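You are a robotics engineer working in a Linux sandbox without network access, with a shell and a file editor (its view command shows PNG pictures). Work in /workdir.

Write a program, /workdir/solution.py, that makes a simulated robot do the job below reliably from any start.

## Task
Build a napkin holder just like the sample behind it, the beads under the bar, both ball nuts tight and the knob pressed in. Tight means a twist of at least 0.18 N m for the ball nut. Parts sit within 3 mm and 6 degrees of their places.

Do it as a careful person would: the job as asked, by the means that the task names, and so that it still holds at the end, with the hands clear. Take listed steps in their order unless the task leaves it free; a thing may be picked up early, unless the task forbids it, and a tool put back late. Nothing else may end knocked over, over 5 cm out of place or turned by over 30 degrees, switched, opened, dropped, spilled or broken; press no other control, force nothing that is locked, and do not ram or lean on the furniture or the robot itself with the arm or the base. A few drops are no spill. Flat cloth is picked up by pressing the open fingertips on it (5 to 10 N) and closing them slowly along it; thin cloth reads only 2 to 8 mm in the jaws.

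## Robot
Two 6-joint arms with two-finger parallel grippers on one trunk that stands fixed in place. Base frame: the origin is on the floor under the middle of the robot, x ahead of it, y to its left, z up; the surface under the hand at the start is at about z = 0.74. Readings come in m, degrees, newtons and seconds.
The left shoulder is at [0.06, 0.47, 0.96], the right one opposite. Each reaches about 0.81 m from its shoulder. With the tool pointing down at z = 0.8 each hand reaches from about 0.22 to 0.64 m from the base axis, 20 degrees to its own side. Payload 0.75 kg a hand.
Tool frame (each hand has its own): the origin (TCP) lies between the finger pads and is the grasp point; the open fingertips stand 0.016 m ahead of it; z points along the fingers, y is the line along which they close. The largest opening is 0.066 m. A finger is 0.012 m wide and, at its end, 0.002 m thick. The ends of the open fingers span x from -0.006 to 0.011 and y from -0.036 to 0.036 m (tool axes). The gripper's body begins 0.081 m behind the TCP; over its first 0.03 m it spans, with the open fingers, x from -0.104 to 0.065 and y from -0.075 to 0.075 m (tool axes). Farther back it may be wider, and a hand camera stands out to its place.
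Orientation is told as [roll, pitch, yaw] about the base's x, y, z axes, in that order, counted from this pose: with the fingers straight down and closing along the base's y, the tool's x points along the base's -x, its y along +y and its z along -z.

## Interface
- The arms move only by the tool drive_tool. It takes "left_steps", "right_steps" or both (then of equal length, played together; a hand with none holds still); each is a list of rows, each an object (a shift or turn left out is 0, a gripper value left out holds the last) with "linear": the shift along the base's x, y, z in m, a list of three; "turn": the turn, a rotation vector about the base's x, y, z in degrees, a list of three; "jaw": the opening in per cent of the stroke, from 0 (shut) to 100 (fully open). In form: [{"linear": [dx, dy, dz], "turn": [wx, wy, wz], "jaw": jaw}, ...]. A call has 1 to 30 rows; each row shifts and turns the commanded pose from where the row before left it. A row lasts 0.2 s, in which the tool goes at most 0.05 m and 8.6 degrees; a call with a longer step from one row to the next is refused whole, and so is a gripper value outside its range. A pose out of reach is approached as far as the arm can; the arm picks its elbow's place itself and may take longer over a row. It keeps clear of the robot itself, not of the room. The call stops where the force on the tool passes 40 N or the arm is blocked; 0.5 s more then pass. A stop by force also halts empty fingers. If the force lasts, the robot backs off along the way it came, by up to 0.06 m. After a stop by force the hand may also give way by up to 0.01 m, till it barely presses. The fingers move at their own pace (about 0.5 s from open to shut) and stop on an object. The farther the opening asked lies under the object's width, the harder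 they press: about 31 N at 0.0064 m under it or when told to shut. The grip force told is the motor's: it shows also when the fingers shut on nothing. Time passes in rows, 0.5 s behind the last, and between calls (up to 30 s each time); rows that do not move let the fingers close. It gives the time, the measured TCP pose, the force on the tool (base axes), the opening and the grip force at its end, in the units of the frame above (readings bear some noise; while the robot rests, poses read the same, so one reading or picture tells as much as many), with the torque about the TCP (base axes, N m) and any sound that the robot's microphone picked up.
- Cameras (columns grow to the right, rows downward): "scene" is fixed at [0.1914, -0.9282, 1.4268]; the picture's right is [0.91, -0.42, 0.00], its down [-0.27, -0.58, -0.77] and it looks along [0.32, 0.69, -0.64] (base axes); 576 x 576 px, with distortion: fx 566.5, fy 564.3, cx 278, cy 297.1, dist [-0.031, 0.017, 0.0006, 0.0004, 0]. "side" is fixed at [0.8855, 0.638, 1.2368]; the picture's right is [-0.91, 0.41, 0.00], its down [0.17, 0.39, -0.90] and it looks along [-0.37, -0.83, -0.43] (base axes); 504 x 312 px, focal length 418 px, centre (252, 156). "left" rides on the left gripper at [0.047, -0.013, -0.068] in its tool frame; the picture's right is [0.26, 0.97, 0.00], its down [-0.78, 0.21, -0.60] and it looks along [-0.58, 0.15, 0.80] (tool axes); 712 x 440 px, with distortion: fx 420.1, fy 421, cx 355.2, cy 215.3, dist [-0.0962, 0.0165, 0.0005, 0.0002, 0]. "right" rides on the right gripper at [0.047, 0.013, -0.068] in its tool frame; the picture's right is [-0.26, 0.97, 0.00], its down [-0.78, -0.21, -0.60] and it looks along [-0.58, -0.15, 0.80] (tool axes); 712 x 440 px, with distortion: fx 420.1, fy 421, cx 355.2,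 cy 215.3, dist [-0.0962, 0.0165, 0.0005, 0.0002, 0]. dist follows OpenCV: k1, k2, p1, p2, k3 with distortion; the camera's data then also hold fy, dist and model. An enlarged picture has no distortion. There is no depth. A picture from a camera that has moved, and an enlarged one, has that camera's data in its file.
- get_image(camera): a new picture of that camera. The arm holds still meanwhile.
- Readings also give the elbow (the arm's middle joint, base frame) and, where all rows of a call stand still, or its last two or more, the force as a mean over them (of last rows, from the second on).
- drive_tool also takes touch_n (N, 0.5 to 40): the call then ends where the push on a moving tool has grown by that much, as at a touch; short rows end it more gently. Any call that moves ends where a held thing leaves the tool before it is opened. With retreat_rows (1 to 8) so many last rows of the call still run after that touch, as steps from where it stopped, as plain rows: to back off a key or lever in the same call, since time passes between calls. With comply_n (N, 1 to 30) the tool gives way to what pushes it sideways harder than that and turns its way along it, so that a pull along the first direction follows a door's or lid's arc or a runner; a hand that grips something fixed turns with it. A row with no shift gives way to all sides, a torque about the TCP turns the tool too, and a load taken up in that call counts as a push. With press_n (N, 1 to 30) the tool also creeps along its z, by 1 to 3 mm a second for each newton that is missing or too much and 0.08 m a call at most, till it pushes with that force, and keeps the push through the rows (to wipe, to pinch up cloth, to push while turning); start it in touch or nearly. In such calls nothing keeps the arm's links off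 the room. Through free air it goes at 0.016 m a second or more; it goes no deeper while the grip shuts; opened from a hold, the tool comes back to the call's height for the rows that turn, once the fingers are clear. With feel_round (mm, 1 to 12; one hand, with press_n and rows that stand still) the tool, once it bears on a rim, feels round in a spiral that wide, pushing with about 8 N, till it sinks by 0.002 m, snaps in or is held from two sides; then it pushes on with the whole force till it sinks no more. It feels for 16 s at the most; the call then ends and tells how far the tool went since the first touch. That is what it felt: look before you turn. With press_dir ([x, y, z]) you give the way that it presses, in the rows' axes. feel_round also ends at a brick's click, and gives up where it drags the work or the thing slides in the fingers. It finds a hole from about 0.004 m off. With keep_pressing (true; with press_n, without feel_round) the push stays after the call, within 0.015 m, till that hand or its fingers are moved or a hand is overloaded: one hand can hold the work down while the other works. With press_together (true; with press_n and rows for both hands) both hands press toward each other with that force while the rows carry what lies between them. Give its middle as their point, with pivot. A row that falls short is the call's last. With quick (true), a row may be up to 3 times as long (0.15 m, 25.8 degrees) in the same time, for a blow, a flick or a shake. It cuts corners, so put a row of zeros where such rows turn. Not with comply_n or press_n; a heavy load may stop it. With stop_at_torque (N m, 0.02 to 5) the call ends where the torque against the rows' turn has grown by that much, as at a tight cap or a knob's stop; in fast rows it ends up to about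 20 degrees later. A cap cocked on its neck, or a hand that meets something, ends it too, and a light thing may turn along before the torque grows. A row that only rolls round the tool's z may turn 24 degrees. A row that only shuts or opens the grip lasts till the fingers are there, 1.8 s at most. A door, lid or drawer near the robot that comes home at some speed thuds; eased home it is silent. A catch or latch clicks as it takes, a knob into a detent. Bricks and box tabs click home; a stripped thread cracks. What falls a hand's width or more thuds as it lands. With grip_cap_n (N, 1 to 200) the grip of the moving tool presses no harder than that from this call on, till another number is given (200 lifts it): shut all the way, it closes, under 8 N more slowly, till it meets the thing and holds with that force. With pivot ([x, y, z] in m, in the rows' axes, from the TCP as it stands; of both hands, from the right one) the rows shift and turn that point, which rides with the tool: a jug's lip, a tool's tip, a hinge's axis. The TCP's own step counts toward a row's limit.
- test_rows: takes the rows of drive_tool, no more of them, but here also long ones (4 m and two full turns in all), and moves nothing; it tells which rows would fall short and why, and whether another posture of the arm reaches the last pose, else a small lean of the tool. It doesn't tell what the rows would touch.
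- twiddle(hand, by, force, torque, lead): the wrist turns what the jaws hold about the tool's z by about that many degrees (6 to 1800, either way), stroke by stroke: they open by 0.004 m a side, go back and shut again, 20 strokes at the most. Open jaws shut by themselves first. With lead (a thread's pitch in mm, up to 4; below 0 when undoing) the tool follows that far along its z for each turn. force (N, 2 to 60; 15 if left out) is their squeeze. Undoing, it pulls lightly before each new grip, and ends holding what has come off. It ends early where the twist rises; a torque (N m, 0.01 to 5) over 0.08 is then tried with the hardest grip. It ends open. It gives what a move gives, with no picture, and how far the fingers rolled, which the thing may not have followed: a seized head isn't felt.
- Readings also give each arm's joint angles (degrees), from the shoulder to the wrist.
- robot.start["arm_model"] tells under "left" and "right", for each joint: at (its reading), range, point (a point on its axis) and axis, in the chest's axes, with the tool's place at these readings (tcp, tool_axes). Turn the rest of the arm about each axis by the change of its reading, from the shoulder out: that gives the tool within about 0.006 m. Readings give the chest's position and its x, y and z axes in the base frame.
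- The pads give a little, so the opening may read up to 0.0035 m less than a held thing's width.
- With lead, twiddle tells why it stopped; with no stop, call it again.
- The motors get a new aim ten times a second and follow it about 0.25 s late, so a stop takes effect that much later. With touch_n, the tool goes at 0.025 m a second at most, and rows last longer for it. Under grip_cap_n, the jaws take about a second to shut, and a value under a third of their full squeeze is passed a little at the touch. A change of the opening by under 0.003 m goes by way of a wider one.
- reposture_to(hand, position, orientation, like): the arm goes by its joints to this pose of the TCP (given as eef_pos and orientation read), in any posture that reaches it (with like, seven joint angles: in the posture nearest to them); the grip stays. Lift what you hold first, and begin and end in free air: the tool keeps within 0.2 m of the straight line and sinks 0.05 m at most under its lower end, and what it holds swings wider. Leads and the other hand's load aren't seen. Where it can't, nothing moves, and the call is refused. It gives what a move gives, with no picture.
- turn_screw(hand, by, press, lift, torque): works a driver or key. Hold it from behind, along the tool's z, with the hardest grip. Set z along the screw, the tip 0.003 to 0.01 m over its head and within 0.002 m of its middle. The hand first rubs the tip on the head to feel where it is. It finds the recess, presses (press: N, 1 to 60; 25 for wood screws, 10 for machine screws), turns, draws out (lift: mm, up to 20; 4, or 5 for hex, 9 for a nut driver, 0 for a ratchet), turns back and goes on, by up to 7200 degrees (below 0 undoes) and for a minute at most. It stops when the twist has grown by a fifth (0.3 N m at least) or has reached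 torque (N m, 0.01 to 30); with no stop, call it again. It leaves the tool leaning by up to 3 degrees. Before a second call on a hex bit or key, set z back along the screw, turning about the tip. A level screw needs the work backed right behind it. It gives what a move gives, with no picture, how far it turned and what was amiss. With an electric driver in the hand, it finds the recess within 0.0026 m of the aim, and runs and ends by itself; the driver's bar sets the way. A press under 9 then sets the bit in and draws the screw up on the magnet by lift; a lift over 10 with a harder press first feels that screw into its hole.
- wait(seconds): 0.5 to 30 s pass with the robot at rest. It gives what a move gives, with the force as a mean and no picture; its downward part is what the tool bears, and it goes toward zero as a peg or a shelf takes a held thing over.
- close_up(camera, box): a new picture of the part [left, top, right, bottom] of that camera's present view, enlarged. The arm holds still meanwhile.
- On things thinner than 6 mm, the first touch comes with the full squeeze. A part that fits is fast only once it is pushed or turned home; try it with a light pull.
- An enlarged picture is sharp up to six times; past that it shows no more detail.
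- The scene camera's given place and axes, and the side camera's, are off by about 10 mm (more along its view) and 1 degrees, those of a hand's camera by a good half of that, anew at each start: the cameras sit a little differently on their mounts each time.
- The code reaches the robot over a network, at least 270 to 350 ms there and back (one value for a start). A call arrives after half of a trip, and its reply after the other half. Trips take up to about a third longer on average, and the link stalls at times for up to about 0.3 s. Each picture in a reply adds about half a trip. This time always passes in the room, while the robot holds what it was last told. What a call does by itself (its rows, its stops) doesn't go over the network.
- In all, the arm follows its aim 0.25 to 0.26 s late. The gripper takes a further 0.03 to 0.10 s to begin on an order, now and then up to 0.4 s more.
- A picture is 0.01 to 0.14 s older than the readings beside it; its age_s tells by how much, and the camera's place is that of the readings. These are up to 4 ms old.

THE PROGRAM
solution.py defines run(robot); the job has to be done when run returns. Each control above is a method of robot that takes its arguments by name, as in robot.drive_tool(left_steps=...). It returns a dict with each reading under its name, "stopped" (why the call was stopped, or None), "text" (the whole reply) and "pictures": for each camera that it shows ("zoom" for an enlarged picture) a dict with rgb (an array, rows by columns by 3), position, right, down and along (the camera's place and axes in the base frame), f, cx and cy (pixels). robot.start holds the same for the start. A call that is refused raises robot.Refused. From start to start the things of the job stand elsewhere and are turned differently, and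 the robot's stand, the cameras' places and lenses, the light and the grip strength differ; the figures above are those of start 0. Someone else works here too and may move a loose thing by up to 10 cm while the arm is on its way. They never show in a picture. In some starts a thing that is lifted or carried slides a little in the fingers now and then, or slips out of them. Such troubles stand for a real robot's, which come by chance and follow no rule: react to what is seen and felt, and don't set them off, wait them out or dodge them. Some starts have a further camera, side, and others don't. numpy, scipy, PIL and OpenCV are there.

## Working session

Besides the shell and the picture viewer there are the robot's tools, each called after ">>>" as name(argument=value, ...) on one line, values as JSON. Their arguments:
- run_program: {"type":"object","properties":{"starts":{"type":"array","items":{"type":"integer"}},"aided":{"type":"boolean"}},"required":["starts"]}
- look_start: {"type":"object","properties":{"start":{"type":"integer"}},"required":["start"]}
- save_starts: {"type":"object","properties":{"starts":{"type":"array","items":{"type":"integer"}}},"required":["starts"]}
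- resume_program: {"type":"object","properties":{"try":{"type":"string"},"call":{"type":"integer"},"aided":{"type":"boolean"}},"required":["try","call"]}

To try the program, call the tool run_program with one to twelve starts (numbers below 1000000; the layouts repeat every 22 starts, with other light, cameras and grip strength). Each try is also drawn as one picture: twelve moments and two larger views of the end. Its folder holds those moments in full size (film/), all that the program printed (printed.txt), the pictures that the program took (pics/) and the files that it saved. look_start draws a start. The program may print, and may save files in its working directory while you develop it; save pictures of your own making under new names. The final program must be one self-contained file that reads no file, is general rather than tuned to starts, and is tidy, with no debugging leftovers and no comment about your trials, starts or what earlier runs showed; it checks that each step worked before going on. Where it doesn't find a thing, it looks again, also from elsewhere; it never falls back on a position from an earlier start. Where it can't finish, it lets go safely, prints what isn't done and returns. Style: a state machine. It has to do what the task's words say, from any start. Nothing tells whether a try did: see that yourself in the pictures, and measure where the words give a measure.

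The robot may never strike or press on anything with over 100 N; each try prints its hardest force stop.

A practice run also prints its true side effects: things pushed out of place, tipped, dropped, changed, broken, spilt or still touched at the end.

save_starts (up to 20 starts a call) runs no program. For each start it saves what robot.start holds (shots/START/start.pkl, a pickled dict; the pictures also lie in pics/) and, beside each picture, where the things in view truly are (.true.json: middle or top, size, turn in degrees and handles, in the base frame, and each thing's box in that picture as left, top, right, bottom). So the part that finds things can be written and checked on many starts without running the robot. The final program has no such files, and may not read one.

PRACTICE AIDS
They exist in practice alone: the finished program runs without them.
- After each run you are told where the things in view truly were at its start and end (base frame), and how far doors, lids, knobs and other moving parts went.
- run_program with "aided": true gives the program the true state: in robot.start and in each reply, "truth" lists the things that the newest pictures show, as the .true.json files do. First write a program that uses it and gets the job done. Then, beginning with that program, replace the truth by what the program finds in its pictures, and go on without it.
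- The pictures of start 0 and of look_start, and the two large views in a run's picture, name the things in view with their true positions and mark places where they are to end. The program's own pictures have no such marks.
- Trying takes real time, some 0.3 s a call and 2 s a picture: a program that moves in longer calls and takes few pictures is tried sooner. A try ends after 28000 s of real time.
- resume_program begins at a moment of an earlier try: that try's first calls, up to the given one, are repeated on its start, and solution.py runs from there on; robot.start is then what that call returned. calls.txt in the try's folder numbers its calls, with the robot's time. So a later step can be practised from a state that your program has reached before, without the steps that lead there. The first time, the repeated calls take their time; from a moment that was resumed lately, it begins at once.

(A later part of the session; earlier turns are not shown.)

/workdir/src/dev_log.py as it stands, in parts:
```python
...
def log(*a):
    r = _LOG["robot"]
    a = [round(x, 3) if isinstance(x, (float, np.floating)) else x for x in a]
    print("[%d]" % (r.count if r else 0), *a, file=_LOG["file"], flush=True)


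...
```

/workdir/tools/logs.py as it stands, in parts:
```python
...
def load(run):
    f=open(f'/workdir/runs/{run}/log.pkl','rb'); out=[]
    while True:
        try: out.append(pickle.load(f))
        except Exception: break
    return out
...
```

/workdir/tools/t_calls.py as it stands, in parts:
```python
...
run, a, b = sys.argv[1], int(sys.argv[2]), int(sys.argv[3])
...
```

```bash
cd /workdir; cat src/j_planner.py; cat src/dev_log.py | head -130
```

```text
# ---------------------------------------------------------------- choosing grasps and routes


def finger_points():
    """Points on the fingers, y counted from the pads: with each its side, and whether it is taken with the fingers open."""
    rows, knots = [], (-62, -34, -28, 16)
    for z in (16, 11, 4, -6, -18, -30, -45, -62):
        back, front, inner, outer = (np.interp(z, knots, values) for values in (
            (-24, -19, -17.5, -1.9), (26, 24, 17, 8.1), (5, 4.5, 4.2, 0), (36, 33, 21, 1.6)))
        rows += [(x * MM, side * y * MM, z * MM, side, opened) for x in np.linspace(back, front, 3 + (z < -10)) for side in (-1, 1)
                 for y, opened in ((inner, 0), ((inner + outer) / 2, 0.5), (outer, 1))]
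    return np.array(rows)


FINGERS = finger_points()
BODY = np.array([(x, y, z) for xs, half, z in (((-35, -17, 0, 17, 35), 75, -81), ((-104, -86, -68, -50), 38, -92),
                                               ((30, 48, 67), 38, -66), ((85,), 38, -105))
                 for x in xs for y in np.linspace(-half, half, half // 9 + 1)]) * MM
RODS = np.array([(-ROD_X, 0, 0), (ROD_X, 0, 0)])
HOLES = np.array([(x, y, 0) for x in (-ROD_X, ROD_X) for y in HOLES_Y])
BASE_AREA = np.array(list(itertools.product(np.linspace(-98, 98, 29), np.linspace(-78, 78, 23), [0]))) * MM
UPRIGHT = np.array([pose(R=R) for R in turns(15)])
DETOUR = 4.0        # what it is worth to do without setting a part down on its way


def spread_out(poses, points):
    """The points as each of a stack of poses places them."""
    return points @ poses[:, :3, :3].transpose(0, 2, 1) + poses[:, None, :3, 3]


def hand_points(poses, widths, gaps):
    sideways = FINGERS[:, 3] * (np.reshape(widths, (-1, 1)) / 2 + np.reshape(gaps, (-1, 1)) * FINGERS[:, 4])
    return spread_out(poses, FINGERS[:, :3]) + sideways[..., None] * poses[:, None, :3, 1], spread_out(poses, BODY)


def crowding(relief, poses, widths, gaps):
    """How little room the hand has at each pose; infinite where it has none."""
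    fingers, body = hand_points(poses, widths, gaps)
    cost = np.zeros(len(poses))
    for room, weight in zip(relief.rooms(fingers, 0, 1, 2, 3, 7), (math.inf, 8, 3, 1.5, 0.5)):
        cost += np.where(room < -0.0006, weight, 0)
    for room, weight in zip(relief.rooms(body, 9, 19), (math.inf, 1)):
        cost += np.where(room < 0.003, weight, 0)
    return cost


def options(arm, poses, grasps, relief, lift, like=None):
    """For each grasp that the arm can make on a part at one of these poses, and lift from there: its cost and the tool's pose."""
    grasps = list(grasps)
    if not grasps:
        return {}
    tools = poses[None] @ np.array([grasp.T for grasp in grasps])[:, None]
    cost = np.where(tools[..., 2, 2] < -0.3, 1 + tools[..., 2, 2], np.inf)
    for height, weight in ((0, 1.0), (lift + 0.015, 1.0)):
        live = np.isfinite(cost)
        cost[live] += weight * arm.strain(shifted(tools[live], UP * height))
    if like is not None:
        cost += 3 - (tools[..., :3, :3] * like[:3, :3]).sum((-1, -2))
    live = np.isfinite(cost)
    widths, gaps = np.array([(grasp.width, grasp.gap) for grasp in grasps])[np.nonzero(live)[0]].T
    cost[live] += crowding(relief, tools[live], widths, gaps)
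    return {grasp: (cost[i, j], tools[i, j]) for i, (grasp, j) in enumerate(zip(grasps, cost.argmin(1))) if np.isfinite(cost[i, j])}


class Move:
    """A part to be taken with a grasp, and where it is to go: one of some poses, in a seat or free, for good or for now."""

    def __init__(self, cost, arm, part, grasp, taking):
        self.cost, self.arm, self.part, self.grasp, self.taking = cost, arm, part, grasp, taking
        self.effort = cost
        self.spot = self.seat = None
        self.final = False

    def to(self, cost, spot, seat=None, final=False):
        move = copy.copy(self)
        move.cost, move.spot, move.seat, move.final = self.cost + cost, spot, seat, final
        return move


def cheapest(moves):
    return min((move for move in moves if move), key=lambda move: move.cost, default=None)


class Planner:
    """Chooses which arm takes which part in which way, and where the base has to stand for that."""

    def __init__(self, world, arms):
        self.world, self.arms = world, arms

    def distances(self, points):
        return np.stack([np.linalg.norm((points - arm.shoulder)[..., :2], axis=-1) for arm in self.arms])

    def takes(self, arm, part, relief, grasps=None, like=None):
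        """The best way for the arm to get each plain grasp on the part."""
        if part.arm:
            grasp = Grasp(inv(part.local), part.grasp.width, 0.0, part.grasp.fitting)
            return {grasp: Move(0.0, arm, part, grasp, None)} if part.arm is arm else {}
        found = {}
        for grasp, (cost, T) in options(arm, part.T @ part.kind.alike, grasps or part.kind.grasps, relief, 0.022, like).items():
            plain = grasp.plain
            cost += plain.cost + grasp.cost * (grasp is not plain) + 2 * part.failed.count((arm, plain))
            found[plain] = cheapest([found.get(plain), Move(cost, arm, part, grasp, T)])
        return found

    def all_takes(self, parts):
        """For each arm, the best way to get each plain grasp on any of the parts; and the relief with them all."""
        ground = Relief(self.world.things(*parts))
        lying = [part for part in parts if not part.arm]
        found = {arm: {} for arm in self.arms}
        for part in parts:
            relief = Relief([other for other in lying if other is not part], ground)
            for arm in self.arms:
                for plain, move in self.takes(arm, part, relief).items():
                    found[arm][plain] = cheapest([found[arm].get(plain), move])
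        return found, Relief(lying, ground) if len(parts) > 1 else ground

    def releases(self, kind, spot, seat, topple):
        """The poses in which a part may be let go at a spot: as it is to lie, or aslant, so that it falls over into that."""
        if seat or not topple or kind is PLATE or kind is NUT:
            return spot @ kind.alike
        poses = [spot @ pose(R=rot(axis * angle * DEG)) for axis in np.eye(3)[:1 + kind.round] for angle in (-38, 38)]
        floor = apply(spot, kind.bulk)[:, 2].min()
        return np.vstack([shifted(T, UP * (floor - apply(T, kind.bulk)[:, 2].min())) @ kind.alike for T in poses])

    def puts(self, takes, spot, seat, relief, topple=False):
        """The best of these takes that lets the part go at the spot."""
        if not takes:
            return None
        first = next(iter(takes.values()))
        lift = seat.entries[0] + 0.005 if seat else 0.022
        found = options(first.arm, self.releases(first.part.kind, spot, seat, topple), takes, relief, lift)
        return cheapest(takes[plain].to(cost + 2 * topple, T @ inv(plain.T), seat) for plain, (cost, T) in found.items())

    def spots(self, kind, arms, near, relief, allowed=None):
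        """Free places within these arms' reach where a part can be left, the handiest first, as (pose, seat)."""
        world = self.world
        which = [self.arms.index(arm) for arm in arms]

        def score(points):
            distance = self.distances(points)[which]
            return (np.maximum(distance.max(0) - 0.44, 0) + np.maximum(0.36 - distance.min(0), 0)
                    + 0.1 * np.linalg.norm((points - near)[..., :2], axis=-1))
        if not kind.stands:
            sockets = [seat for seat in world.stores + world.seats if seat.kind in SPINDLES and kind in SPINDLES and not seat.part]
            return [(seat.T, seat) for seat in sorted(sockets, key=lambda seat: score(seat.T[:3, 3]))[:6]]
        points = np.array(list(itertools.product(np.arange(WORK[0][0], 0.7, 0.015), np.arange(WORK[0][1], WORK[1][1], 0.015), [0])))
        points = points[world.beyond(points) < -0.005]
        points[:, 2] = relief.top(points)
        points = points[(points[:, 2] < BASE_Z + MM) & (relief.top(points, 19) < points[:, 2] + MM)]
        sole = np.array(list(itertools.product(*(np.linspace(a - 0.007, b + 0.007, int((b - a) / 0.009) + 3)
                                                 for a, b in zip(kind.low[:2], kind.high[:2])), [0])))
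        found, chosen = [], []
        for point in points[np.argsort(score(points))[:900]]:
            if all(norm(point - other) > 0.028 for other in chosen):
                poses = np.array([pose(point, R) @ kind.rests[0] for R in turns(180 if kind.round else 20, 180)])
                soles = spread_out(poses, sole)
                free = ((np.abs(relief.top(soles, 7) - point[2]) < MM) & (np.abs(relief.top(soles) - point[2]) < MM)).all(1)
                free &= (world.beyond(soles) < 0.01).all(1) & (allowed(soles).all(1) if allowed else True)
                found += [(T, None) for T in poses[free]]
                chosen += [point] * int(free.any())
                if len(chosen) == 10 or len(found) > 40:
                    break
        return found

    def route(self, seat):
        """The next move on the best way to fill a seat: straight into it, or to a place where the part is taken anew."""
        kind = seat.kind
        parts = [part for part in self.world.parts if part.kind is kind and not part.done and part.local is not None]
        takes, relief = self.all_takes([part for part in parts if part.arm] or parts)
        lift, best, seating = seat.entries[0] + 0.005, None, {}
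        fitting = [grasp for grasp in kind.grasps if grasp.fitting and grasp.plain is grasp]
        for arm in self.arms:
            held = [grasp for grasp in takes[arm] if grasp.fitting and grasp not in fitting]
            seating[arm] = options(arm, seat.T @ kind.alike, fitting + held, relief, lift)
            best = cheapest([best] + [takes[arm][grasp].to(cost, seat.T, seat, True) for grasp, (cost, _) in seating[arm].items()
                                      if grasp in takes[arm]])
        for first, second in itertools.product(self.arms, repeat=2):
            onward = {grasp: cost + grasp.cost for grasp, (cost, _) in seating[second].items() if grasp in fitting}
            if not takes[first] or not onward:
                continue
            least = DETOUR + cheapest(takes[first].values()).cost + min(onward.values())
            if best and best.cost < least + 1:
                continue
            for spot, socket in self.spots(kind, (first, second), seat.T[:3, 3], relief):
                again = options(second, spot @ kind.alike, onward, relief, 0.022) if socket is not seat else {}
                if again:
                    rest = DETOUR + min(cost + onward[grasp] for grasp, (cost, _) in again.items())
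                    move = self.puts(takes[first], spot, socket, relief)
                    if not move or move.cost > cheapest(takes[first].values()).cost + 5:
                        move = cheapest([move, self.puts(takes[first], spot, socket, relief, True)])
                    best = cheapest([best, move and move.to(rest, move.spot, socket)])
        return best

    def stow(self, part, allowed=None):
        """The best move that leaves a part at a free and handy place."""
        takes, relief = self.all_takes([part])
        return cheapest(self.puts(takes[arm], spot, socket, relief, topple) for arm in self.arms if takes[arm]
                        for spot, socket in self.spots(part.kind, [arm], part.T[:3, 3], relief, allowed)[:12]
                        for topple in (False, True))

    # bringing the base within reach

    def unhandiness(self, poses):
        """How badly the arms could work on the base at each of these poses."""
        world = self.world
        rods, holes = self.distances(spread_out(poses, RODS)), self.distances(spread_out(poses, HOLES))
        shared = np.minimum(holes.max(0).min(1), self.distances(np.array([seat.T[:3, 3] for seat in world.stores[:8]])).max(0).min())
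        nut_side = self.distances(world.tray.T[:3, 3]).argmin()
        return (150 * np.maximum(rods.min(0) - 0.558, 0).sum(1) + 12 * np.maximum(rods[nut_side] - 0.558, 0).sum(1)
                + 50 * np.maximum(holes.min(0) - 0.635, 0).sum(1) + 50 * np.maximum(shared - 0.635, 0))

    def pulls(self):
        """The pulls on its rods that best bring the base within reach, each as the rod's index and the base's pose after it."""
        world = self.world
        best = self.unhandiness(world.base.T[None])[0] - 2.0, []
        if best[0] < 0:
            return []
        fixed = Relief(world.fixtures[1:])
        loose = Relief([part for part in world.things(*world.fixtures) if not part.seat and part.T[2, 3] < TABLE_Z + 0.0215])
        rim = BASE_AREA[(np.abs(BASE_AREA[:, :2]) > mm(97, 77)).any(1)][::2]
        steps = np.array([0.015 * heading(a * DEG) for a in range(0, 360, 20)])
        poses, spent, histories = world.base.T[None], np.zeros(1), [[]]
        for _ in range(16):
            parent, rod, step = (index.ravel() for index in np.indices((len(poses), 2, len(steps))))
            lever_arm = np.einsum("nij,nj->ni", poses[parent, :3, :3], RODS[rod])
            grip = poses[parent, :3, 3] + lever_arm + steps[step]
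            turn = np.cross(lever_arm, steps[step])[:, 2] / (0.11 ** 2 + ROD_X ** 2)
            new = poses[parent]
            new[:, :3, :3] = Rotation.from_rotvec(np.outer(turn, UP)).as_matrix() @ new[:, :3, :3]
            new[:, :3, 3] = grip - np.einsum("nij,nj->ni", new[:, :3, :3], RODS[rod])
            outline, far = spread_out(new, rim), self.distances(grip).min(0)
            cost = spent[parent] + 0.06 + 5 * np.maximum(far - 0.66, 0) + 0.15 * (loose.top(outline, 7) > TABLE_Z).any(1)
            cost += [0.5 * bool(histories[p] and histories[p][-1][0] != r) for p, r in zip(parent, rod)]
            for margin, weight in ((3, 5.0), (7, 0.5), (15, 0.1)):
                cost += weight * (fixed.top(outline, margin) > TABLE_Z).any(1)
            cost += np.where((far > 0.73) | (world.beyond(outline).max(1) > 0.025), np.inf, 0)
            total = cost + self.unhandiness(new)
            order = np.argsort(total)[:np.isfinite(total).sum()]
            if not len(order):
                break
            cells = np.round(np.c_[new[order, :2, 3] / 0.008, np.arctan2(new[order, 1, 0], new[order, 0, 0]) / (4 * DEG)])
            order = order[np.sort(np.unique(cells, axis=0, return_index=True)[1])][:150]
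            poses, spent, histories = new[order], cost[order], [histories[parent[i]] + [(rod[i], new[i])] for i in order]
            best = min(best, (total[order[0]], histories[0]), key=lambda item: item[0])
        return best[1]


# ---------------------------------------------------------------- development recorder
import pickle as _pickle, time as _time, traceback as _traceback, os as _os


class Recorder:
    def __init__(self, robot):
        self._robot = robot
        self._file = open("log.pkl", "wb")
        self.Refused = robot.Refused
        self.start = robot.start
        self.count = 0
        self._dump("start", {}, robot.start)

    def _dump(self, name, kw, reply):
        r = dict(reply)
        r["pictures"] = {c: {**p, "rgb": cv2.imencode(".png", p["rgb"][:, :, ::-1], [cv2.IMWRITE_PNG_COMPRESSION, 1])[1]}
                         for c, p in reply.get("pictures", {}).items()}
        _pickle.dump((name, kw, r), self._file)
        self._file.flush()

    def note(self, tag, data):
        _pickle.dump(("note", tag, data), self._file)

    def __getattr__(self, name):
        def call(**kw):
            try:
                reply = getattr(self._robot, name)(**kw)
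            except self.Refused as e:
                _pickle.dump(("refused", (name, kw), str(e)), self._file)
                raise
            self.count += 1
            _LOG["t"] = reply.get("time", _LOG.get("t", 0))
            self._dump(name, kw, reply)
            return reply
        return call


U6 = np.array([1e3, 1e3, 1e3, 1 / DEG, 1 / DEG, 1 / DEG])
np.set_printoptions(linewidth=200, suppress=True, precision=2)
_LOG = {"file": None, "robot": None}


def log(*a):
    r = _LOG["robot"]
    a = [round(x, 3) if isinstance(x, (float, np.floating)) else x for x in a]
    print("[%d]" % (r.count if r else 0), *a, file=_LOG["file"], flush=True)


def note_view(eyes, arm, view):
    if _LOG["robot"]:
        _LOG["robot"].note("view", (arm.hand, view.T, arm.T, arm.width, [(f.name, f.T) for f in eyes.world.fixtures],
                                    [(p.kind.name, p.T) for p in eyes.world.parts if p.local is not None]))


def note_part(part):
    if _LOG["robot"] and part.local is not None:
        _LOG["robot"].note("part", (part.kind.name, part.T))


def record(robot):
    _LOG["file"] = open("out.txt", "w")
    _LOG["robot"] = Recorder(robot)
    return _LOG["robot"]


def log_reply(arm, reply):
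    extra = {k: v for k, v in reply.items() if k not in ("text", "pictures", "truth", "stopped", "time") and not k.startswith(("left", "right", "chest"))}
    if reply["stopped"] or extra:
        log("  !", arm.hand, reply["stopped"], extra, arm.force, "w %.1f" % (arm.width * 1e3))


def note_state(job, state):
    log("STATE", state.__name__, "t=%.0f cpu=%.0f" % (_LOG.get("t", 0), _time.process_time()))
    w = job.world
    if not w.parts:
        return
    every = w.stores + _LOG.setdefault("seats", w.seats)
    def grasp(p):
        return p.grasp and next((i for i, g in enumerate(p.kind.grasps) if g is p.grasp), None)
    snap = dict(state=state.__name__, belief=(job.belief.mean, job.belief.covariance, job.belief.slots), outline=w.outline,
                scene=job.eyes.told_scene,
                arms=[{k: v for k, v in vars(a).items() if k in ("aim", "planned", "axis", "q", "width", "told_mount", "kinematics_state")} | {"kin": vars(a.kinematics)} for a in job.arms],
                parts=[(p.local, every.index(p.seat) if p.seat else None, job.arms.index(p.arm) if p.arm else None, grasp(p)) for p in w.parts],
                done=[s.done for s in every], seat=every.index(job.seat) if job.seat else None, arm=job.arms.index(job.arm) if job.arm else None)
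    _pickle.dump(snap, open("snap_%04d_%s.pkl" % (_LOG["robot"].count, state.__name__), "wb"))


def load_state(job, path):
    snap = _pickle.load(open(path, "rb"))
    w = job.world
    job.belief.mean, job.belief.covariance, job.belief.slots = snap["belief"]
    w.lay_out([DARK_SPINDLE, PALE_SPINDLE, PALE_SPINDLE, DARK_SPINDLE] * 2)
    w.outline = snap["outline"]
    every = w.stores + _LOG.setdefault("seats", w.seats)
    for a, d in zip(job.arms, snap["arms"]):
        vars(a.kinematics).update(d.pop("kin"))
        vars(a).update(d)
    for p, (local, seat, arm, g) in zip(w.parts, snap["parts"]):
        p.local, p.seat, p.arm = local, None if seat is None else every[seat], None if arm is None else job.arms[arm]
        p.grasp = None if g is None else p.kind.grasps[g]
        if p.seat:
            p.seat.part = p
        if p.arm:
            p.arm.held = p
    for s, d in zip(every, snap["done"]):
        s.done = d
    job.seat = None if snap["seat"] is None else every[snap["seat"]]
    job.arm = None if snap["arm"] is None else job.arms[snap["arm"]]
    return getattr(job, snap["state"])


def start_number():
    return int(_os.getcwd().split("start")[-1].split("_")[0])


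def dev_start(job):
    return job.survey


def said(reply):
    return [l for l in reply["text"].split("\n") if not l.startswith(("left_", "right_", "chest", "time")) and "joints allow" not in l]


def dev_offset(part):
    return np.zeros(3)
```

```bash
cd /workdir; ls runs/018_start28 runs/018_start28/film; wc -l runs/018_start28/*.txt; grep -v "^ *[0-9.]* *[0-9]* *\(call\|reply\)" runs/018_start28/out.txt | cut -c1-170 | head -90
```

```text
runs/018_start28:
calls.txt
film
film.png
log.pkl
out.txt
pics
printed.txt
snap_0003_calibrate.pkl
snap_0020_take_stock.pkl
snap_0034_choose.pkl
snap_0034_pick.pkl
snap_0034_shift_base.pkl
snap_0042_carry.pkl
snap_0048_choose.pkl
snap_0048_shift_base.pkl
snap_0063_choose.pkl
snap_0063_pick.pkl
snap_0073_carry.pkl
snap_0082_check.pkl
snap_0084_choose.pkl
snap_0084_pick.pkl
snap_0089_choose.pkl
snap_0089_pick.pkl
snap_0095_carry.pkl
snap_0105_recover.pkl
snap_0105_take_stock.pkl
snap_0119_choose.pkl
snap_0119_pick.pkl
snap_0125_carry.pkl
snap_0137_check.pkl
snap_0139_choose.pkl
snap_0139_pick.pkl
snap_0148_recover.pkl
snap_0148_take_stock.pkl
snap_0163_choose.pkl
snap_0163_pick.pkl
snap_0171_recover.pkl
snap_0171_take_stock.pkl
snap_0185_choose.pkl
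snap_0185_pick.pkl
snap_0193_recover.pkl
snap_0193_take_stock.pkl
snap_0207_choose.pkl
snap_0207_pick.pkl
snap_0217_carry.pkl
snap_0228_recover.pkl
snap_0228_take_stock.pkl
snap_0242_choose.pkl
snap_0242_pick.pkl
snap_0250_carry.pkl
snap_0265_check.pkl
snap_0267_choose.pkl
snap_0267_pick.pkl
snap_0277_carry.pkl
snap_0291_check.pkl
snap_0293_choose.pkl
snap_0293_pick.pkl
snap_0302_carry.pkl
snap_0327_check.pkl
snap_0329_choose.pkl
snap_0329_pick.pkl
solution.py

runs/018_start28/film:
00_0s.png
01_36s.png
02_58s.png
03_101s.png
04_129s.png
05_190s.png
06_231s.png
07_314s.png
08_384s.png
09_511s.png
10_606s.png
11_708s.png
  338 runs/018_start28/calls.txt
  326 runs/018_start28/out.txt
    6 runs/018_start28/printed.txt
  670 total
[0] STATE survey t=0 cpu=1
[0] mount left 0.868 330
[0] go left [0.26 0.57 1.05] room 197 1 1
[1] mount right 0.967 335
[1] go right [ 0.26 -0.57  1.05] room 197 1 1
[3] STATE calibrate t=9 cpu=5
[3] go right [ 0.32 -0.31  1.01] room 195 1 1
[5] look right base 0.93/92/1 tray 0.93/147/1
[5] go right [ 0.29 -0.16  1.02] room 177 1 1
[7] look right base 0.96/502/1 rack 0.74/189/2 tray 0.95/78/0
[7] go right [ 0.42 -0.13  0.98] room 116 1 1
[9] look right base 0.94/468/1 rack 0.93/154/1
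[9] go right [ 0.3  -0.03  0.97] room 113 1 1
[11] look right base 0.95/512/1 tray 0.96/98/2
[11] go right [ 0.26 -0.57  1.05] room 136 1 1
[12] go left [0.36 0.24 1.01] room 197 1 1
[14] look left rack 0.79/302/3
[14] go left [0.31 0.04 1.02] room 187 1 1
[16] look left base 0.94/481/3 tray 0.97/138/3
[16] go left [0.41 0.04 0.97] room 131 1 1
[18] look left base 0.94/509/3 tray 0.94/219/2
[18] go left [ 0.3  -0.03  0.97] room 102 1 1
[20] look left base 0.96/529/1 rack 0.83/88/2
[20] STATE take_stock t=52 cpu=6
[20] go left [0.26 0.57 1.05] room 141 1 1
[34] stored pale spindle 0.83 0.11
[34] stored dark spindle 0.82 -0.96
[34] stored dark spindle 0.86 -1.11
[34] stored pale spindle 0.76 0.11
[34] stored dark spindle 0.76 -0.86
[34] stored pale spindle 0.77 0.12
[34] stored pale spindle 0.75 0.12
[34] stored dark spindle 0.77 -0.80
[34] stored name plate 0.97 0.33
[34] search bar (np.float64(0.99), array([ 472.09, -314.22,  761.58]), array([ 0., -0.,  1.]))
[34] search rail (np.float64(1.0), array([ 345.76, -385.85,  761.51]), array([ 0., -0.,  1.]))
[34] search rail (np.float64(0.96), array([ 556.1 , -342.98,  754.31]), array([0.12, 0.17, 0.98]))
[34] search knob (np.float64(1.0), array([ 267.48, -317.17,  755.98]), array([-0., -0.,  1.]))
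[34] search ball nut (np.float64(1.0), array([ 266.82, -368.09,  768.5 ]), array([-0., -0.,  1.]))
[34] search ball nut (np.float64(1.0), array([ 267.04, -247.43,  768.52]), array([ 0., -0.,  1.]))
[34] search bead (np.float64(0.92), array([283.39, 301.78, 762.01]), array([ 0., -0.,  1.]))
[34] search bead (np.float64(0.85), array([301.36, 259.77, 762.08]), array([0., 0., 1.]))
[34] search collar (np.float64(0.99), array([533.18,  -2.84, 743.99]), array([0., 0., 1.]))
[34] search collar (np.float64(0.96), array([286.04,  -7.97, 744.04]), array([0., 0., 1.]))
[34] STATE choose t=58 cpu=12
[34] STATE shift_base t=58 cpu=13
[34] PULLS [np.int64(1), np.int64(1)] [-19.     4.64   0.     0.     0.     7.24]
[34] STATE pick t=58 cpu=13
[34] go right [ 0.29 -0.01  0.79] room 26 1 3
[36] look right
[36] refind collar 0.91 0.91/113 [-0.26 -0.23 -0.63  0.37 -0.35 -0.01]
[39]   settle 2 [-0.16 -0.87 -1.13] [-0.43  0.12  0.05]
[40] down [-0.06  0.98 -0.36  0.41 -0.07 -0.08] [ 0.2 -0.3  2.3]
[41] grip 14.6 24.2 [ 0.06  1.52 -0.36  0.54 -0.26 -0.11] [0.9 1.3 0.4]
[42] STATE carry t=91 cpu=14
[42] go right [ 0.4  -0.22  0.77] room 22 6 4
[44] look right
[44] hold collar [(0.91, 75)] [-0.65  0.01  3.44 -0.2   1.03  0.03]
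[45]   settle 0 [-1.42  1.05  1.16] [0.   0.04 0.3 ]
[46] down [ 0.22 -1.31 -0.53 -0.02  0.19 -0.34] [ 0.7 -0.7  1.1]
[48] STATE choose t=103 cpu=14
[48] STATE shift_base t=103 cpu=15
[48] PULLS [np.int64(1), np.int64(1), np.int64(1), np.int64(1)] [-36.23  -4.33   0.     0.     0.    13.9 ]
[48] go right [ 0.26 -0.57  1.05] room 15 1 1
[49] go left [0.41 0.01 0.8 ] room 31 1 1
[51] look left base 0.98/328/4
[55]   settle 3 [ 0.25 -0.32  2.43] [-0.15 -0.08 -0.01]
[57] down [ 0.98  0.2  -1.21  0.06 -0.02  0.17] [ 0.1 -1.1  1.5]
[60] go left [0.3  0.01 0.95] room 35 5 1
[63] look left base 0.93/513/4 tray 0.95/132/4
[63] base [5.32 1.93 0.   0.   0.   1.69]
[63] STATE choose t=137 cpu=16
[63] MOVE bead left 2.7/5.1 True [0.28 0.3  0.76] [ 0.38 -0.15  0.76]
[63] STATE pick t=137 cpu=16
[63] go left [0.27 0.27 0.82] room 26 1 1
[65] look left
[65] refind bead 0.84 0.90/91 [-7.77 -1.85 -0.42 -0.86  0.28  0.01]
[70]   settle 4 [-0.45  0.2  -0.12] [ 0.04  0.29 -0.01]
[71] down [-0.84  2.85 -0.76  0.43 -0.29  0.09] [-1.3  1.7  1. ]
[72] grip 17.8 23.6 [-0.83  2.4  -1.55  0.28 -0.24  0.06] [-1.6  2.   4. ]
[73] STATE carry t=162 cpu=16
[73] go left [ 0.38 -0.15  0.87] room 37 7 3
[75] look left tray 0.95/93/8
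[75] hold bead [(0.99, 72)] [-0.02  0.14  1.4  -0.45 -0.84  0.46]
[77] look left tray 0.94/97/3
[77] hold bead [(0.96, 73)] [-0.21  0.08  0.19 -0.13 -0.02  0.14]
[78]   settle 1 [0.05 0.12 3.2 ] [-0.48 -0.28 -0.11]
[79] sink [ 0.4  -0.32 -3.69] [ 0.  -0.2  1.3]
[81] in [ 1.71  1.77  0.61  0.11 -0.64  1.2 ] [-0.8  0.5  4.1]
[82] STATE check t=182 cpu=16
```

```bash
cd /workdir; sed -n 90,215p runs/018_start28/out.txt | grep -v "stored\|search\|\] go " | cut -c1-170; cat runs/018_start28/printed.txt
```

```text
[82] STATE check t=182 cpu=16
[84] look left base 0.98/169/14
[84] inspect bead 0.72 0.72/94 [ 0.29  0.52  0.5  -0.63 -0.29 -0.  ]
[84] CHECK bead 0.5
[84] STATE choose t=183 cpu=17
[84] MOVE bead left 0.3/0.8 True [0.3  0.26 0.76] [0.36 0.01 0.76]
[84] STATE pick t=183 cpu=17
[87] look left
[87] refind bead 0.76 0.82/117 [-6.02 -2.01 -1.48  0.11 -0.8  -0.16]
[87]   other 0.83 0.81 0.83/117 [-5.93 -1.93 -1.85  0.02 -0.1  -1.04]
[89] look left
[89] refind bead 0.90 0.90/116 [ 0.29  0.33 -0.48  0.3  -0.58 -0.13]
[89] STATE choose t=192 cpu=17
[89] MOVE bead left 0.8/1.5 True [0.3  0.26 0.76] [0.36 0.01 0.76]
[89] STATE pick t=192 cpu=17
[91] look left
[91] refind bead 0.88 0.88/119 [-0.19 -0.07  0.08  0.19  0.41 -0.1 ]
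[92]   settle 0 [ 0.31 -0.1   2.13] [-0.08 -0.02  0.09]
[93] down [-0.21  1.46  0.6   0.15 -0.07  0.26] [ 0.3 -0.1  1.6]
[94] grip 17.7 24.1 [-0.74  1.55  0.07  0.21  0.03  0.42] [-0.1 -0.1  1.7]
[95] STATE carry t=202 cpu=18
[97] look left base 0.95/206/1
[97] hold bead [(0.88, 83)] [ 1.04 -0.09 -0.12  0.73  1.49 -0.02]
[99] look left base 0.97/245/6
[99] hold bead [(0.88, 83)] [ 0.02 -0.1   0.01  0.58  0.36 -0.02]
[102]   settle 3 [-0.3   0.13  2.39] [-0.17 -0.07  0.16]
[103] sink [ 0.74 -0.69 -1.11] [ 1.6 -3.5  5. ]
[104] sink [ 1.44 -1.78 -3.03] [ 1.9 -3.8  8.9]
[105] TROUBLE the bead slipped out of the fingers
[105] STATE recover t=224 cpu=18
[105] STATE take_stock t=224 cpu=18
[119] STATE choose t=230 cpu=19
[119] NO ROUTE bead
[119] STATE choose t=230 cpu=19
[119] MOVE bar right 0.5/0.6 True [ 0.47 -0.31  0.76] [ 0.37 -0.07  0.78]
[119] STATE pick t=230 cpu=19
[121] look right
[121] refind bar 0.86 0.92/123 [-6.79 -3.27 -0.54  0.53  0.96  0.02]
[121]   other 0.97 0.91 0.92/122 [-6.76 -3.29 -0.26  0.33  0.13 -0.  ]
[122]   settle 0 [0.24 0.22 0.93] [ 0.18  0.12 -0.27]
[123] down [-1.91 -0.52 -0.02 -0.2  -0.01  0.2 ] [1.4 0.4 2.9]
[124] grip 23.0 24.3 [-1.73 -0.3  -0.59 -0.11 -0.16  0.2 ] [3.4 0.7 5.1]
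[125] STATE carry t=253 cpu=20
[127] look right loosened base 0.98/183/2
[127] hold bar [(0.92, 137)] [-1.41  0.05  0.16 -0.23  0.41 -0.01]
[129] look right base 0.99/170/1
[129] hold bar [(0.91, 137)] [ 0.    0.03 -0.08 -0.05  0.04  0.02]
[133]   settle 4 [0.09 0.18 1.34] [ 0.09  0.05 -0.01]
[134] sink [ 0.06  0.06 -2.66] [0.8 0.5 1.4]
[135] sink [ 0.11  0.11 -7.8 ] [ 0.5 -1.4  0.7]
[136] in [-0.34  0.46  0.53  0.12 -0.21  0.07] [1.5 0.6 1.8]
[137] STATE check t=278 cpu=21
[139] look right base 1.00/213/0
[139] inspect bar 0.86 0.91/150 [ 0.04 -0.76 -4.29 -4.13 -1.22  0.18]
[139] CHECK bar -4.3
[139] STATE choose t=280 cpu=21
[139] MOVE dark spindle left 3.6/4.1 True [0.44 0.15 0.79] [ 0.33 -0.15  0.79]
[139] STATE pick t=280 cpu=21
[142]   ! left None {'heard': 'thud, thud'} [-5.7  1.9  0.5] w 17.6
[144] look left base 0.93/415/3 tray 0.93/89/4
[144] refind dark spindle 0.93 0.96/53 [-3.58  1.66 -2.69 -0.03 -0.33 -0.02]
[145]   settle 0 [-0.35  0.19  0.3 ] [ 0.03 -0.02  0.01]
[146] down [ 0.43  0.46 -0.94  0.17 -0.01  0.  ] [ 0.5 -0.6  1.9]
[147] grip 11.7 23.8 [-0.3   0.35 -2.29  0.14  0.26  0.2 ] [-2.7 -0.1  0.9]
[148] TROUBLE the fingers did not close on the dark spindle
[148] STATE recover t=304 cpu=21
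[148] STATE take_stock t=304 cpu=21
[163] STATE choose t=313 cpu=22
[163] MOVE dark spindle left 3.6/4.1 True [0.44 0.31 0.79] [ 0.33 -0.16  0.79]
[163] STATE pick t=313 cpu=22
[166] look left base 0.75/140/1 rack 0.97/133/29
[166] refind dark spindle 0.90 0.91/57 [ 0.3   0.07 -1.95  0.27 -0.15 -0.03]
[167]   settle 0 [ 0.55 -0.09  3.01] [-0.27  0.18 -0.13]
[169] down [-1.73 -0.   -1.18  0.22 -0.07  0.22] [0.  0.2 1.7]
[170] grip 11.4 24.2 [-2.03 -0.03 -1.13  0.2  -0.02  0.12] [-1.5  0.5  2.5]
[171] TROUBLE the fingers did not close on the dark spindle
[171] STATE recover t=339 cpu=22
[171] STATE take_stock t=339 cpu=22
[185] STATE choose t=348 cpu=23
[185] MOVE dark spindle left 3.6/4.1 True [0.37 0.2  0.79] [ 0.33 -0.16  0.79]
[185] STATE pick t=348 cpu=23
[188] look left base 0.97/178/1
[188] refind dark spindle 0.81 0.82/64 [-2.02  2.1  -2.39  0.56 -0.58 -0.03]
[190]   settle 1 [ 0.15 -0.48  1.15] [0.02 0.16 0.09]
[191] down [-0.39  0.71 -0.16  0.11 -0.25  0.19] [ 0.5 -0.4  1.8]
[192] grip 11.4 24.0 [-1.15  0.46 -0.68 -0.02 -0.09  0.25] [ 2.8 -1.7  3.4]
[193] TROUBLE the fingers did not close on the dark spindle
[193] STATE recover t=374 cpu=23
[193] STATE take_stock t=374 cpu=23
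[207] STATE choose t=384 cpu=24
[207] MOVE dark spindle left 3.6/4.1 True [0.37 0.26 0.79] [ 0.33 -0.16  0.79]
[207] STATE pick t=384 cpu=24
[210] look left base 0.92/190/1 rack 1.00/74/24
[210] refind dark spindle 0.85 0.86/58 [-1.11 -0.45 -2.31  0.35 -0.45 -0.02]
[213]   settle 2 [ 0.79 -0.31  1.57] [ 0.15 -0.3   0.08]
[215] down [ 1.81  0.35 -0.46 -0.19 -0.39  0.08] [0.7 0.4 1. ]
[216] grip 6.8 24.5 [ 1.63  0.18 -0.39 -0.24 -0.37  0.16] [-0.1 -0.1  3.3]
[217] STATE carry t=414 cpu=25
[219] look left base 0.97/67/7 tray 0.92/132/23
[219] hold dark spindle [(0.86, 82)] [-3.    0.94  1.94 -0.93  0.04  0.73]
[221] look left tray 0.91/129/15
[221] hold dark spindle [(0.9, 81)] [-0.63  0.19  1.18 -0.07  0.75 -0.  ]
[225]   settle 4 [-0.4   0.57 -0.48] [-0.02 -0.02  0.1 ]
[226] sink [ 1.04 -1.71 -1.3 ] [ 0.1 -0.9  3.1]
[227] sink [ 2.31 -3.52 -1.89] [ 0.1 -1.6  4.7]
[228]   ! left stopped in row 1 (left hand): the held thing left the tool; the commanded pose is now the measured one {'the left tool went since the first touch': [0.0039
the bead slipped out of the fingers
the fingers did not close on the dark spindle
the fingers did not close on the dark spindle
the fingers did not close on the dark spindle
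the dark spindle slipped out of the fingers
the fingers did not close on the dark spindle
```

View /workdir/runs/018_start28/film.png

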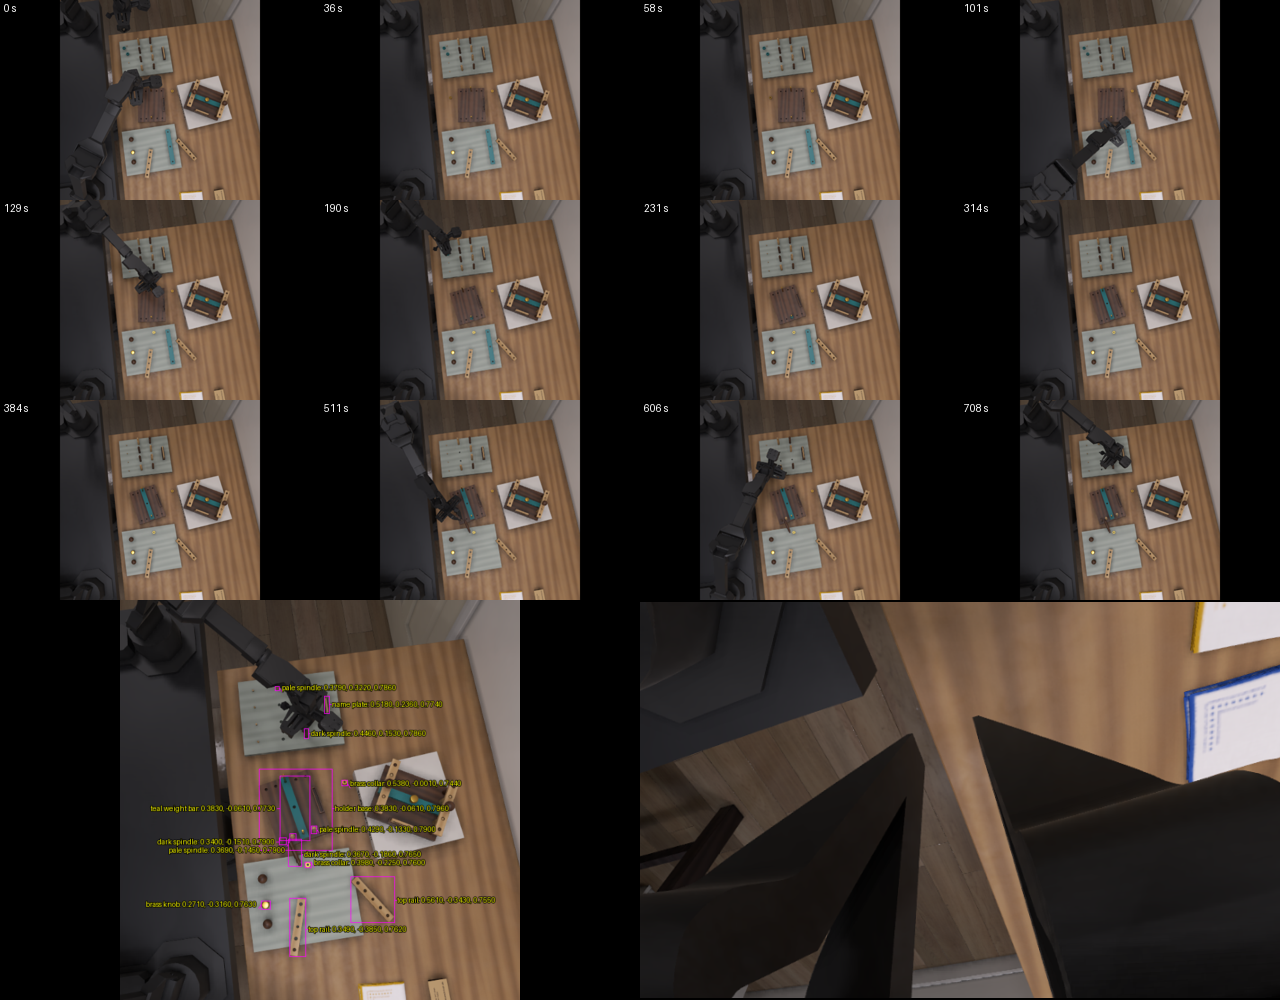

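```bash
cd /workdir/tools; cat t_calls.py; python3 - <<'E'
import pickle
f=open('/workdir/runs/018_start28/log.pkl','rb')
n=-1
while True:
    try: a=pickle.load(f)
    except EOFError: break
    if a[0] in('note','refused'): continue
    n+=1
    if n in (103,104,105,106,141,142,226,227,228):
        r=a[2]; kw={k:v for k,v in a[1].items() if 'steps' not in k}
        print(n,a[0],kw,r['left_gripper_width'],r['left_finger_force'],r['left_eef_pos'],r['left_force'],[l for l in r['text'].split('\n') if not l.startswith(('left_','right_','chest','time'))])
E
```

```text
"""t_calls.py run first last [hand]: commanded shift and measured change per call"""
import sys, pickle, numpy as np
np.set_printoptions(linewidth=220, suppress=True, precision=1)
run, a, b = sys.argv[1], int(sys.argv[2]), int(sys.argv[3])
f = open(f"/workdir/runs/{run}/log.pkl", "rb"); n = -1; last = {}
while True:
    try: name, kw, r = pickle.load(f)
    except EOFError: break
    if name in ("note", "refused"): continue
    n += 1
    hand = "left" if "left_steps" in kw or kw.get("hand") == "left" else "right"
    if a <= n <= b and "left_eef_pos" in r and name != "start":
        rows = kw.get(hand + "_steps", [])
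        lin = np.sum([x.get("linear", [0, 0, 0]) for x in rows] + [[0, 0, 0]], 0) * 1e3; tr = np.sum([x.get("turn", [0, 0, 0]) for x in rows] + [[0, 0, 0]], 0)
        d = (np.array(r[hand + "_eef_pos"]) - last[hand + "_eef_pos"]) * 1e3
        print(n, hand[0], len(rows), "cmd", lin, tr, "got", d, "q", np.delete(np.array(r[hand + "_joint angles"]), 2), "F", np.array(r[hand + "_force"]), "w%.1f" % (r[hand + "_gripper_width"] * 1e3), "t%.1f" % r["time"], r["stopped"] or "")
        if len(sys.argv) > 4: print("    ", [l for l in r["text"].split("\n") if not l.startswith(("left_", "right_", "chest", "time"))])
    if "left_eef_pos" in r: last = r
103 drive_tool {} 0.0177 24.2 [0.371, 0.0015, 0.8705] [1.6, -3.5, 5.0] ["left joints allow a turn about the tool's z of: [180.0, -160.0]"]
104 drive_tool {} 0.0177 23.8 [0.3715, 0.0007, 0.8688] [1.9, -3.8, 8.9] ["left joints allow a turn about the tool's z of: [180.0, -160.0]"]
105 drive_tool {} 0.0136 24.1 [0.3715, 0.0021, 0.7797] [0.6, -1.9, 2.1] ["left joints allow a turn about the tool's z of: [180.0, -160.0]"]
106 drive_tool {} 0.0136 24.4 [0.2675, 0.5806, 1.0511] [2.4, 0.0, 1.1] ["left joints allow a turn about the tool's z of: [240.0, -110.0]"]
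141 drive_tool {} 0.0136 23.8 [0.2649, 0.5801, 1.0497] [0.4, 0.0, 0.4] ["right joints allow a turn about the tool's z of: [100.0, -240.0]"]
142 drive_tool {} 0.0176 0.0 [0.477, 0.2014, 0.8955] [-5.7, 1.9, 0.5] ["left joints allow a turn about the tool's z of: [60.0, -280.0]", 'heard: thud, thud']
226 drive_tool {} 0.0068 23.7 [0.3311, -0.1487, 0.8472] [0.1, -0.9, 3.1] ["left joints allow a turn about the tool's z of: [140.0, -200.0]"]
227 drive_tool {} 0.0068 23.9 [0.3321, -0.1499, 0.8469] [0.1, -1.6, 4.7] ["left joints allow a turn about the tool's z of: [140.0, -200.0]"]
228 drive_tool {'press_n': 6, 'feel_round': 4, 'press_dir': [0, 0, -1]} 0.0 18.8 [0.3365, -0.1463, 0.8291] [0.1, 2.0, 0.2] ["left joints allow a turn about the tool's z of: [140.0, -210.0]", 'the left tool went since the first touch: [0.0039, 0.0039, -0.0176]', 'stopped in row 1 (left hand): the held thing left the tool; the commanded pose is now the measured one']
```

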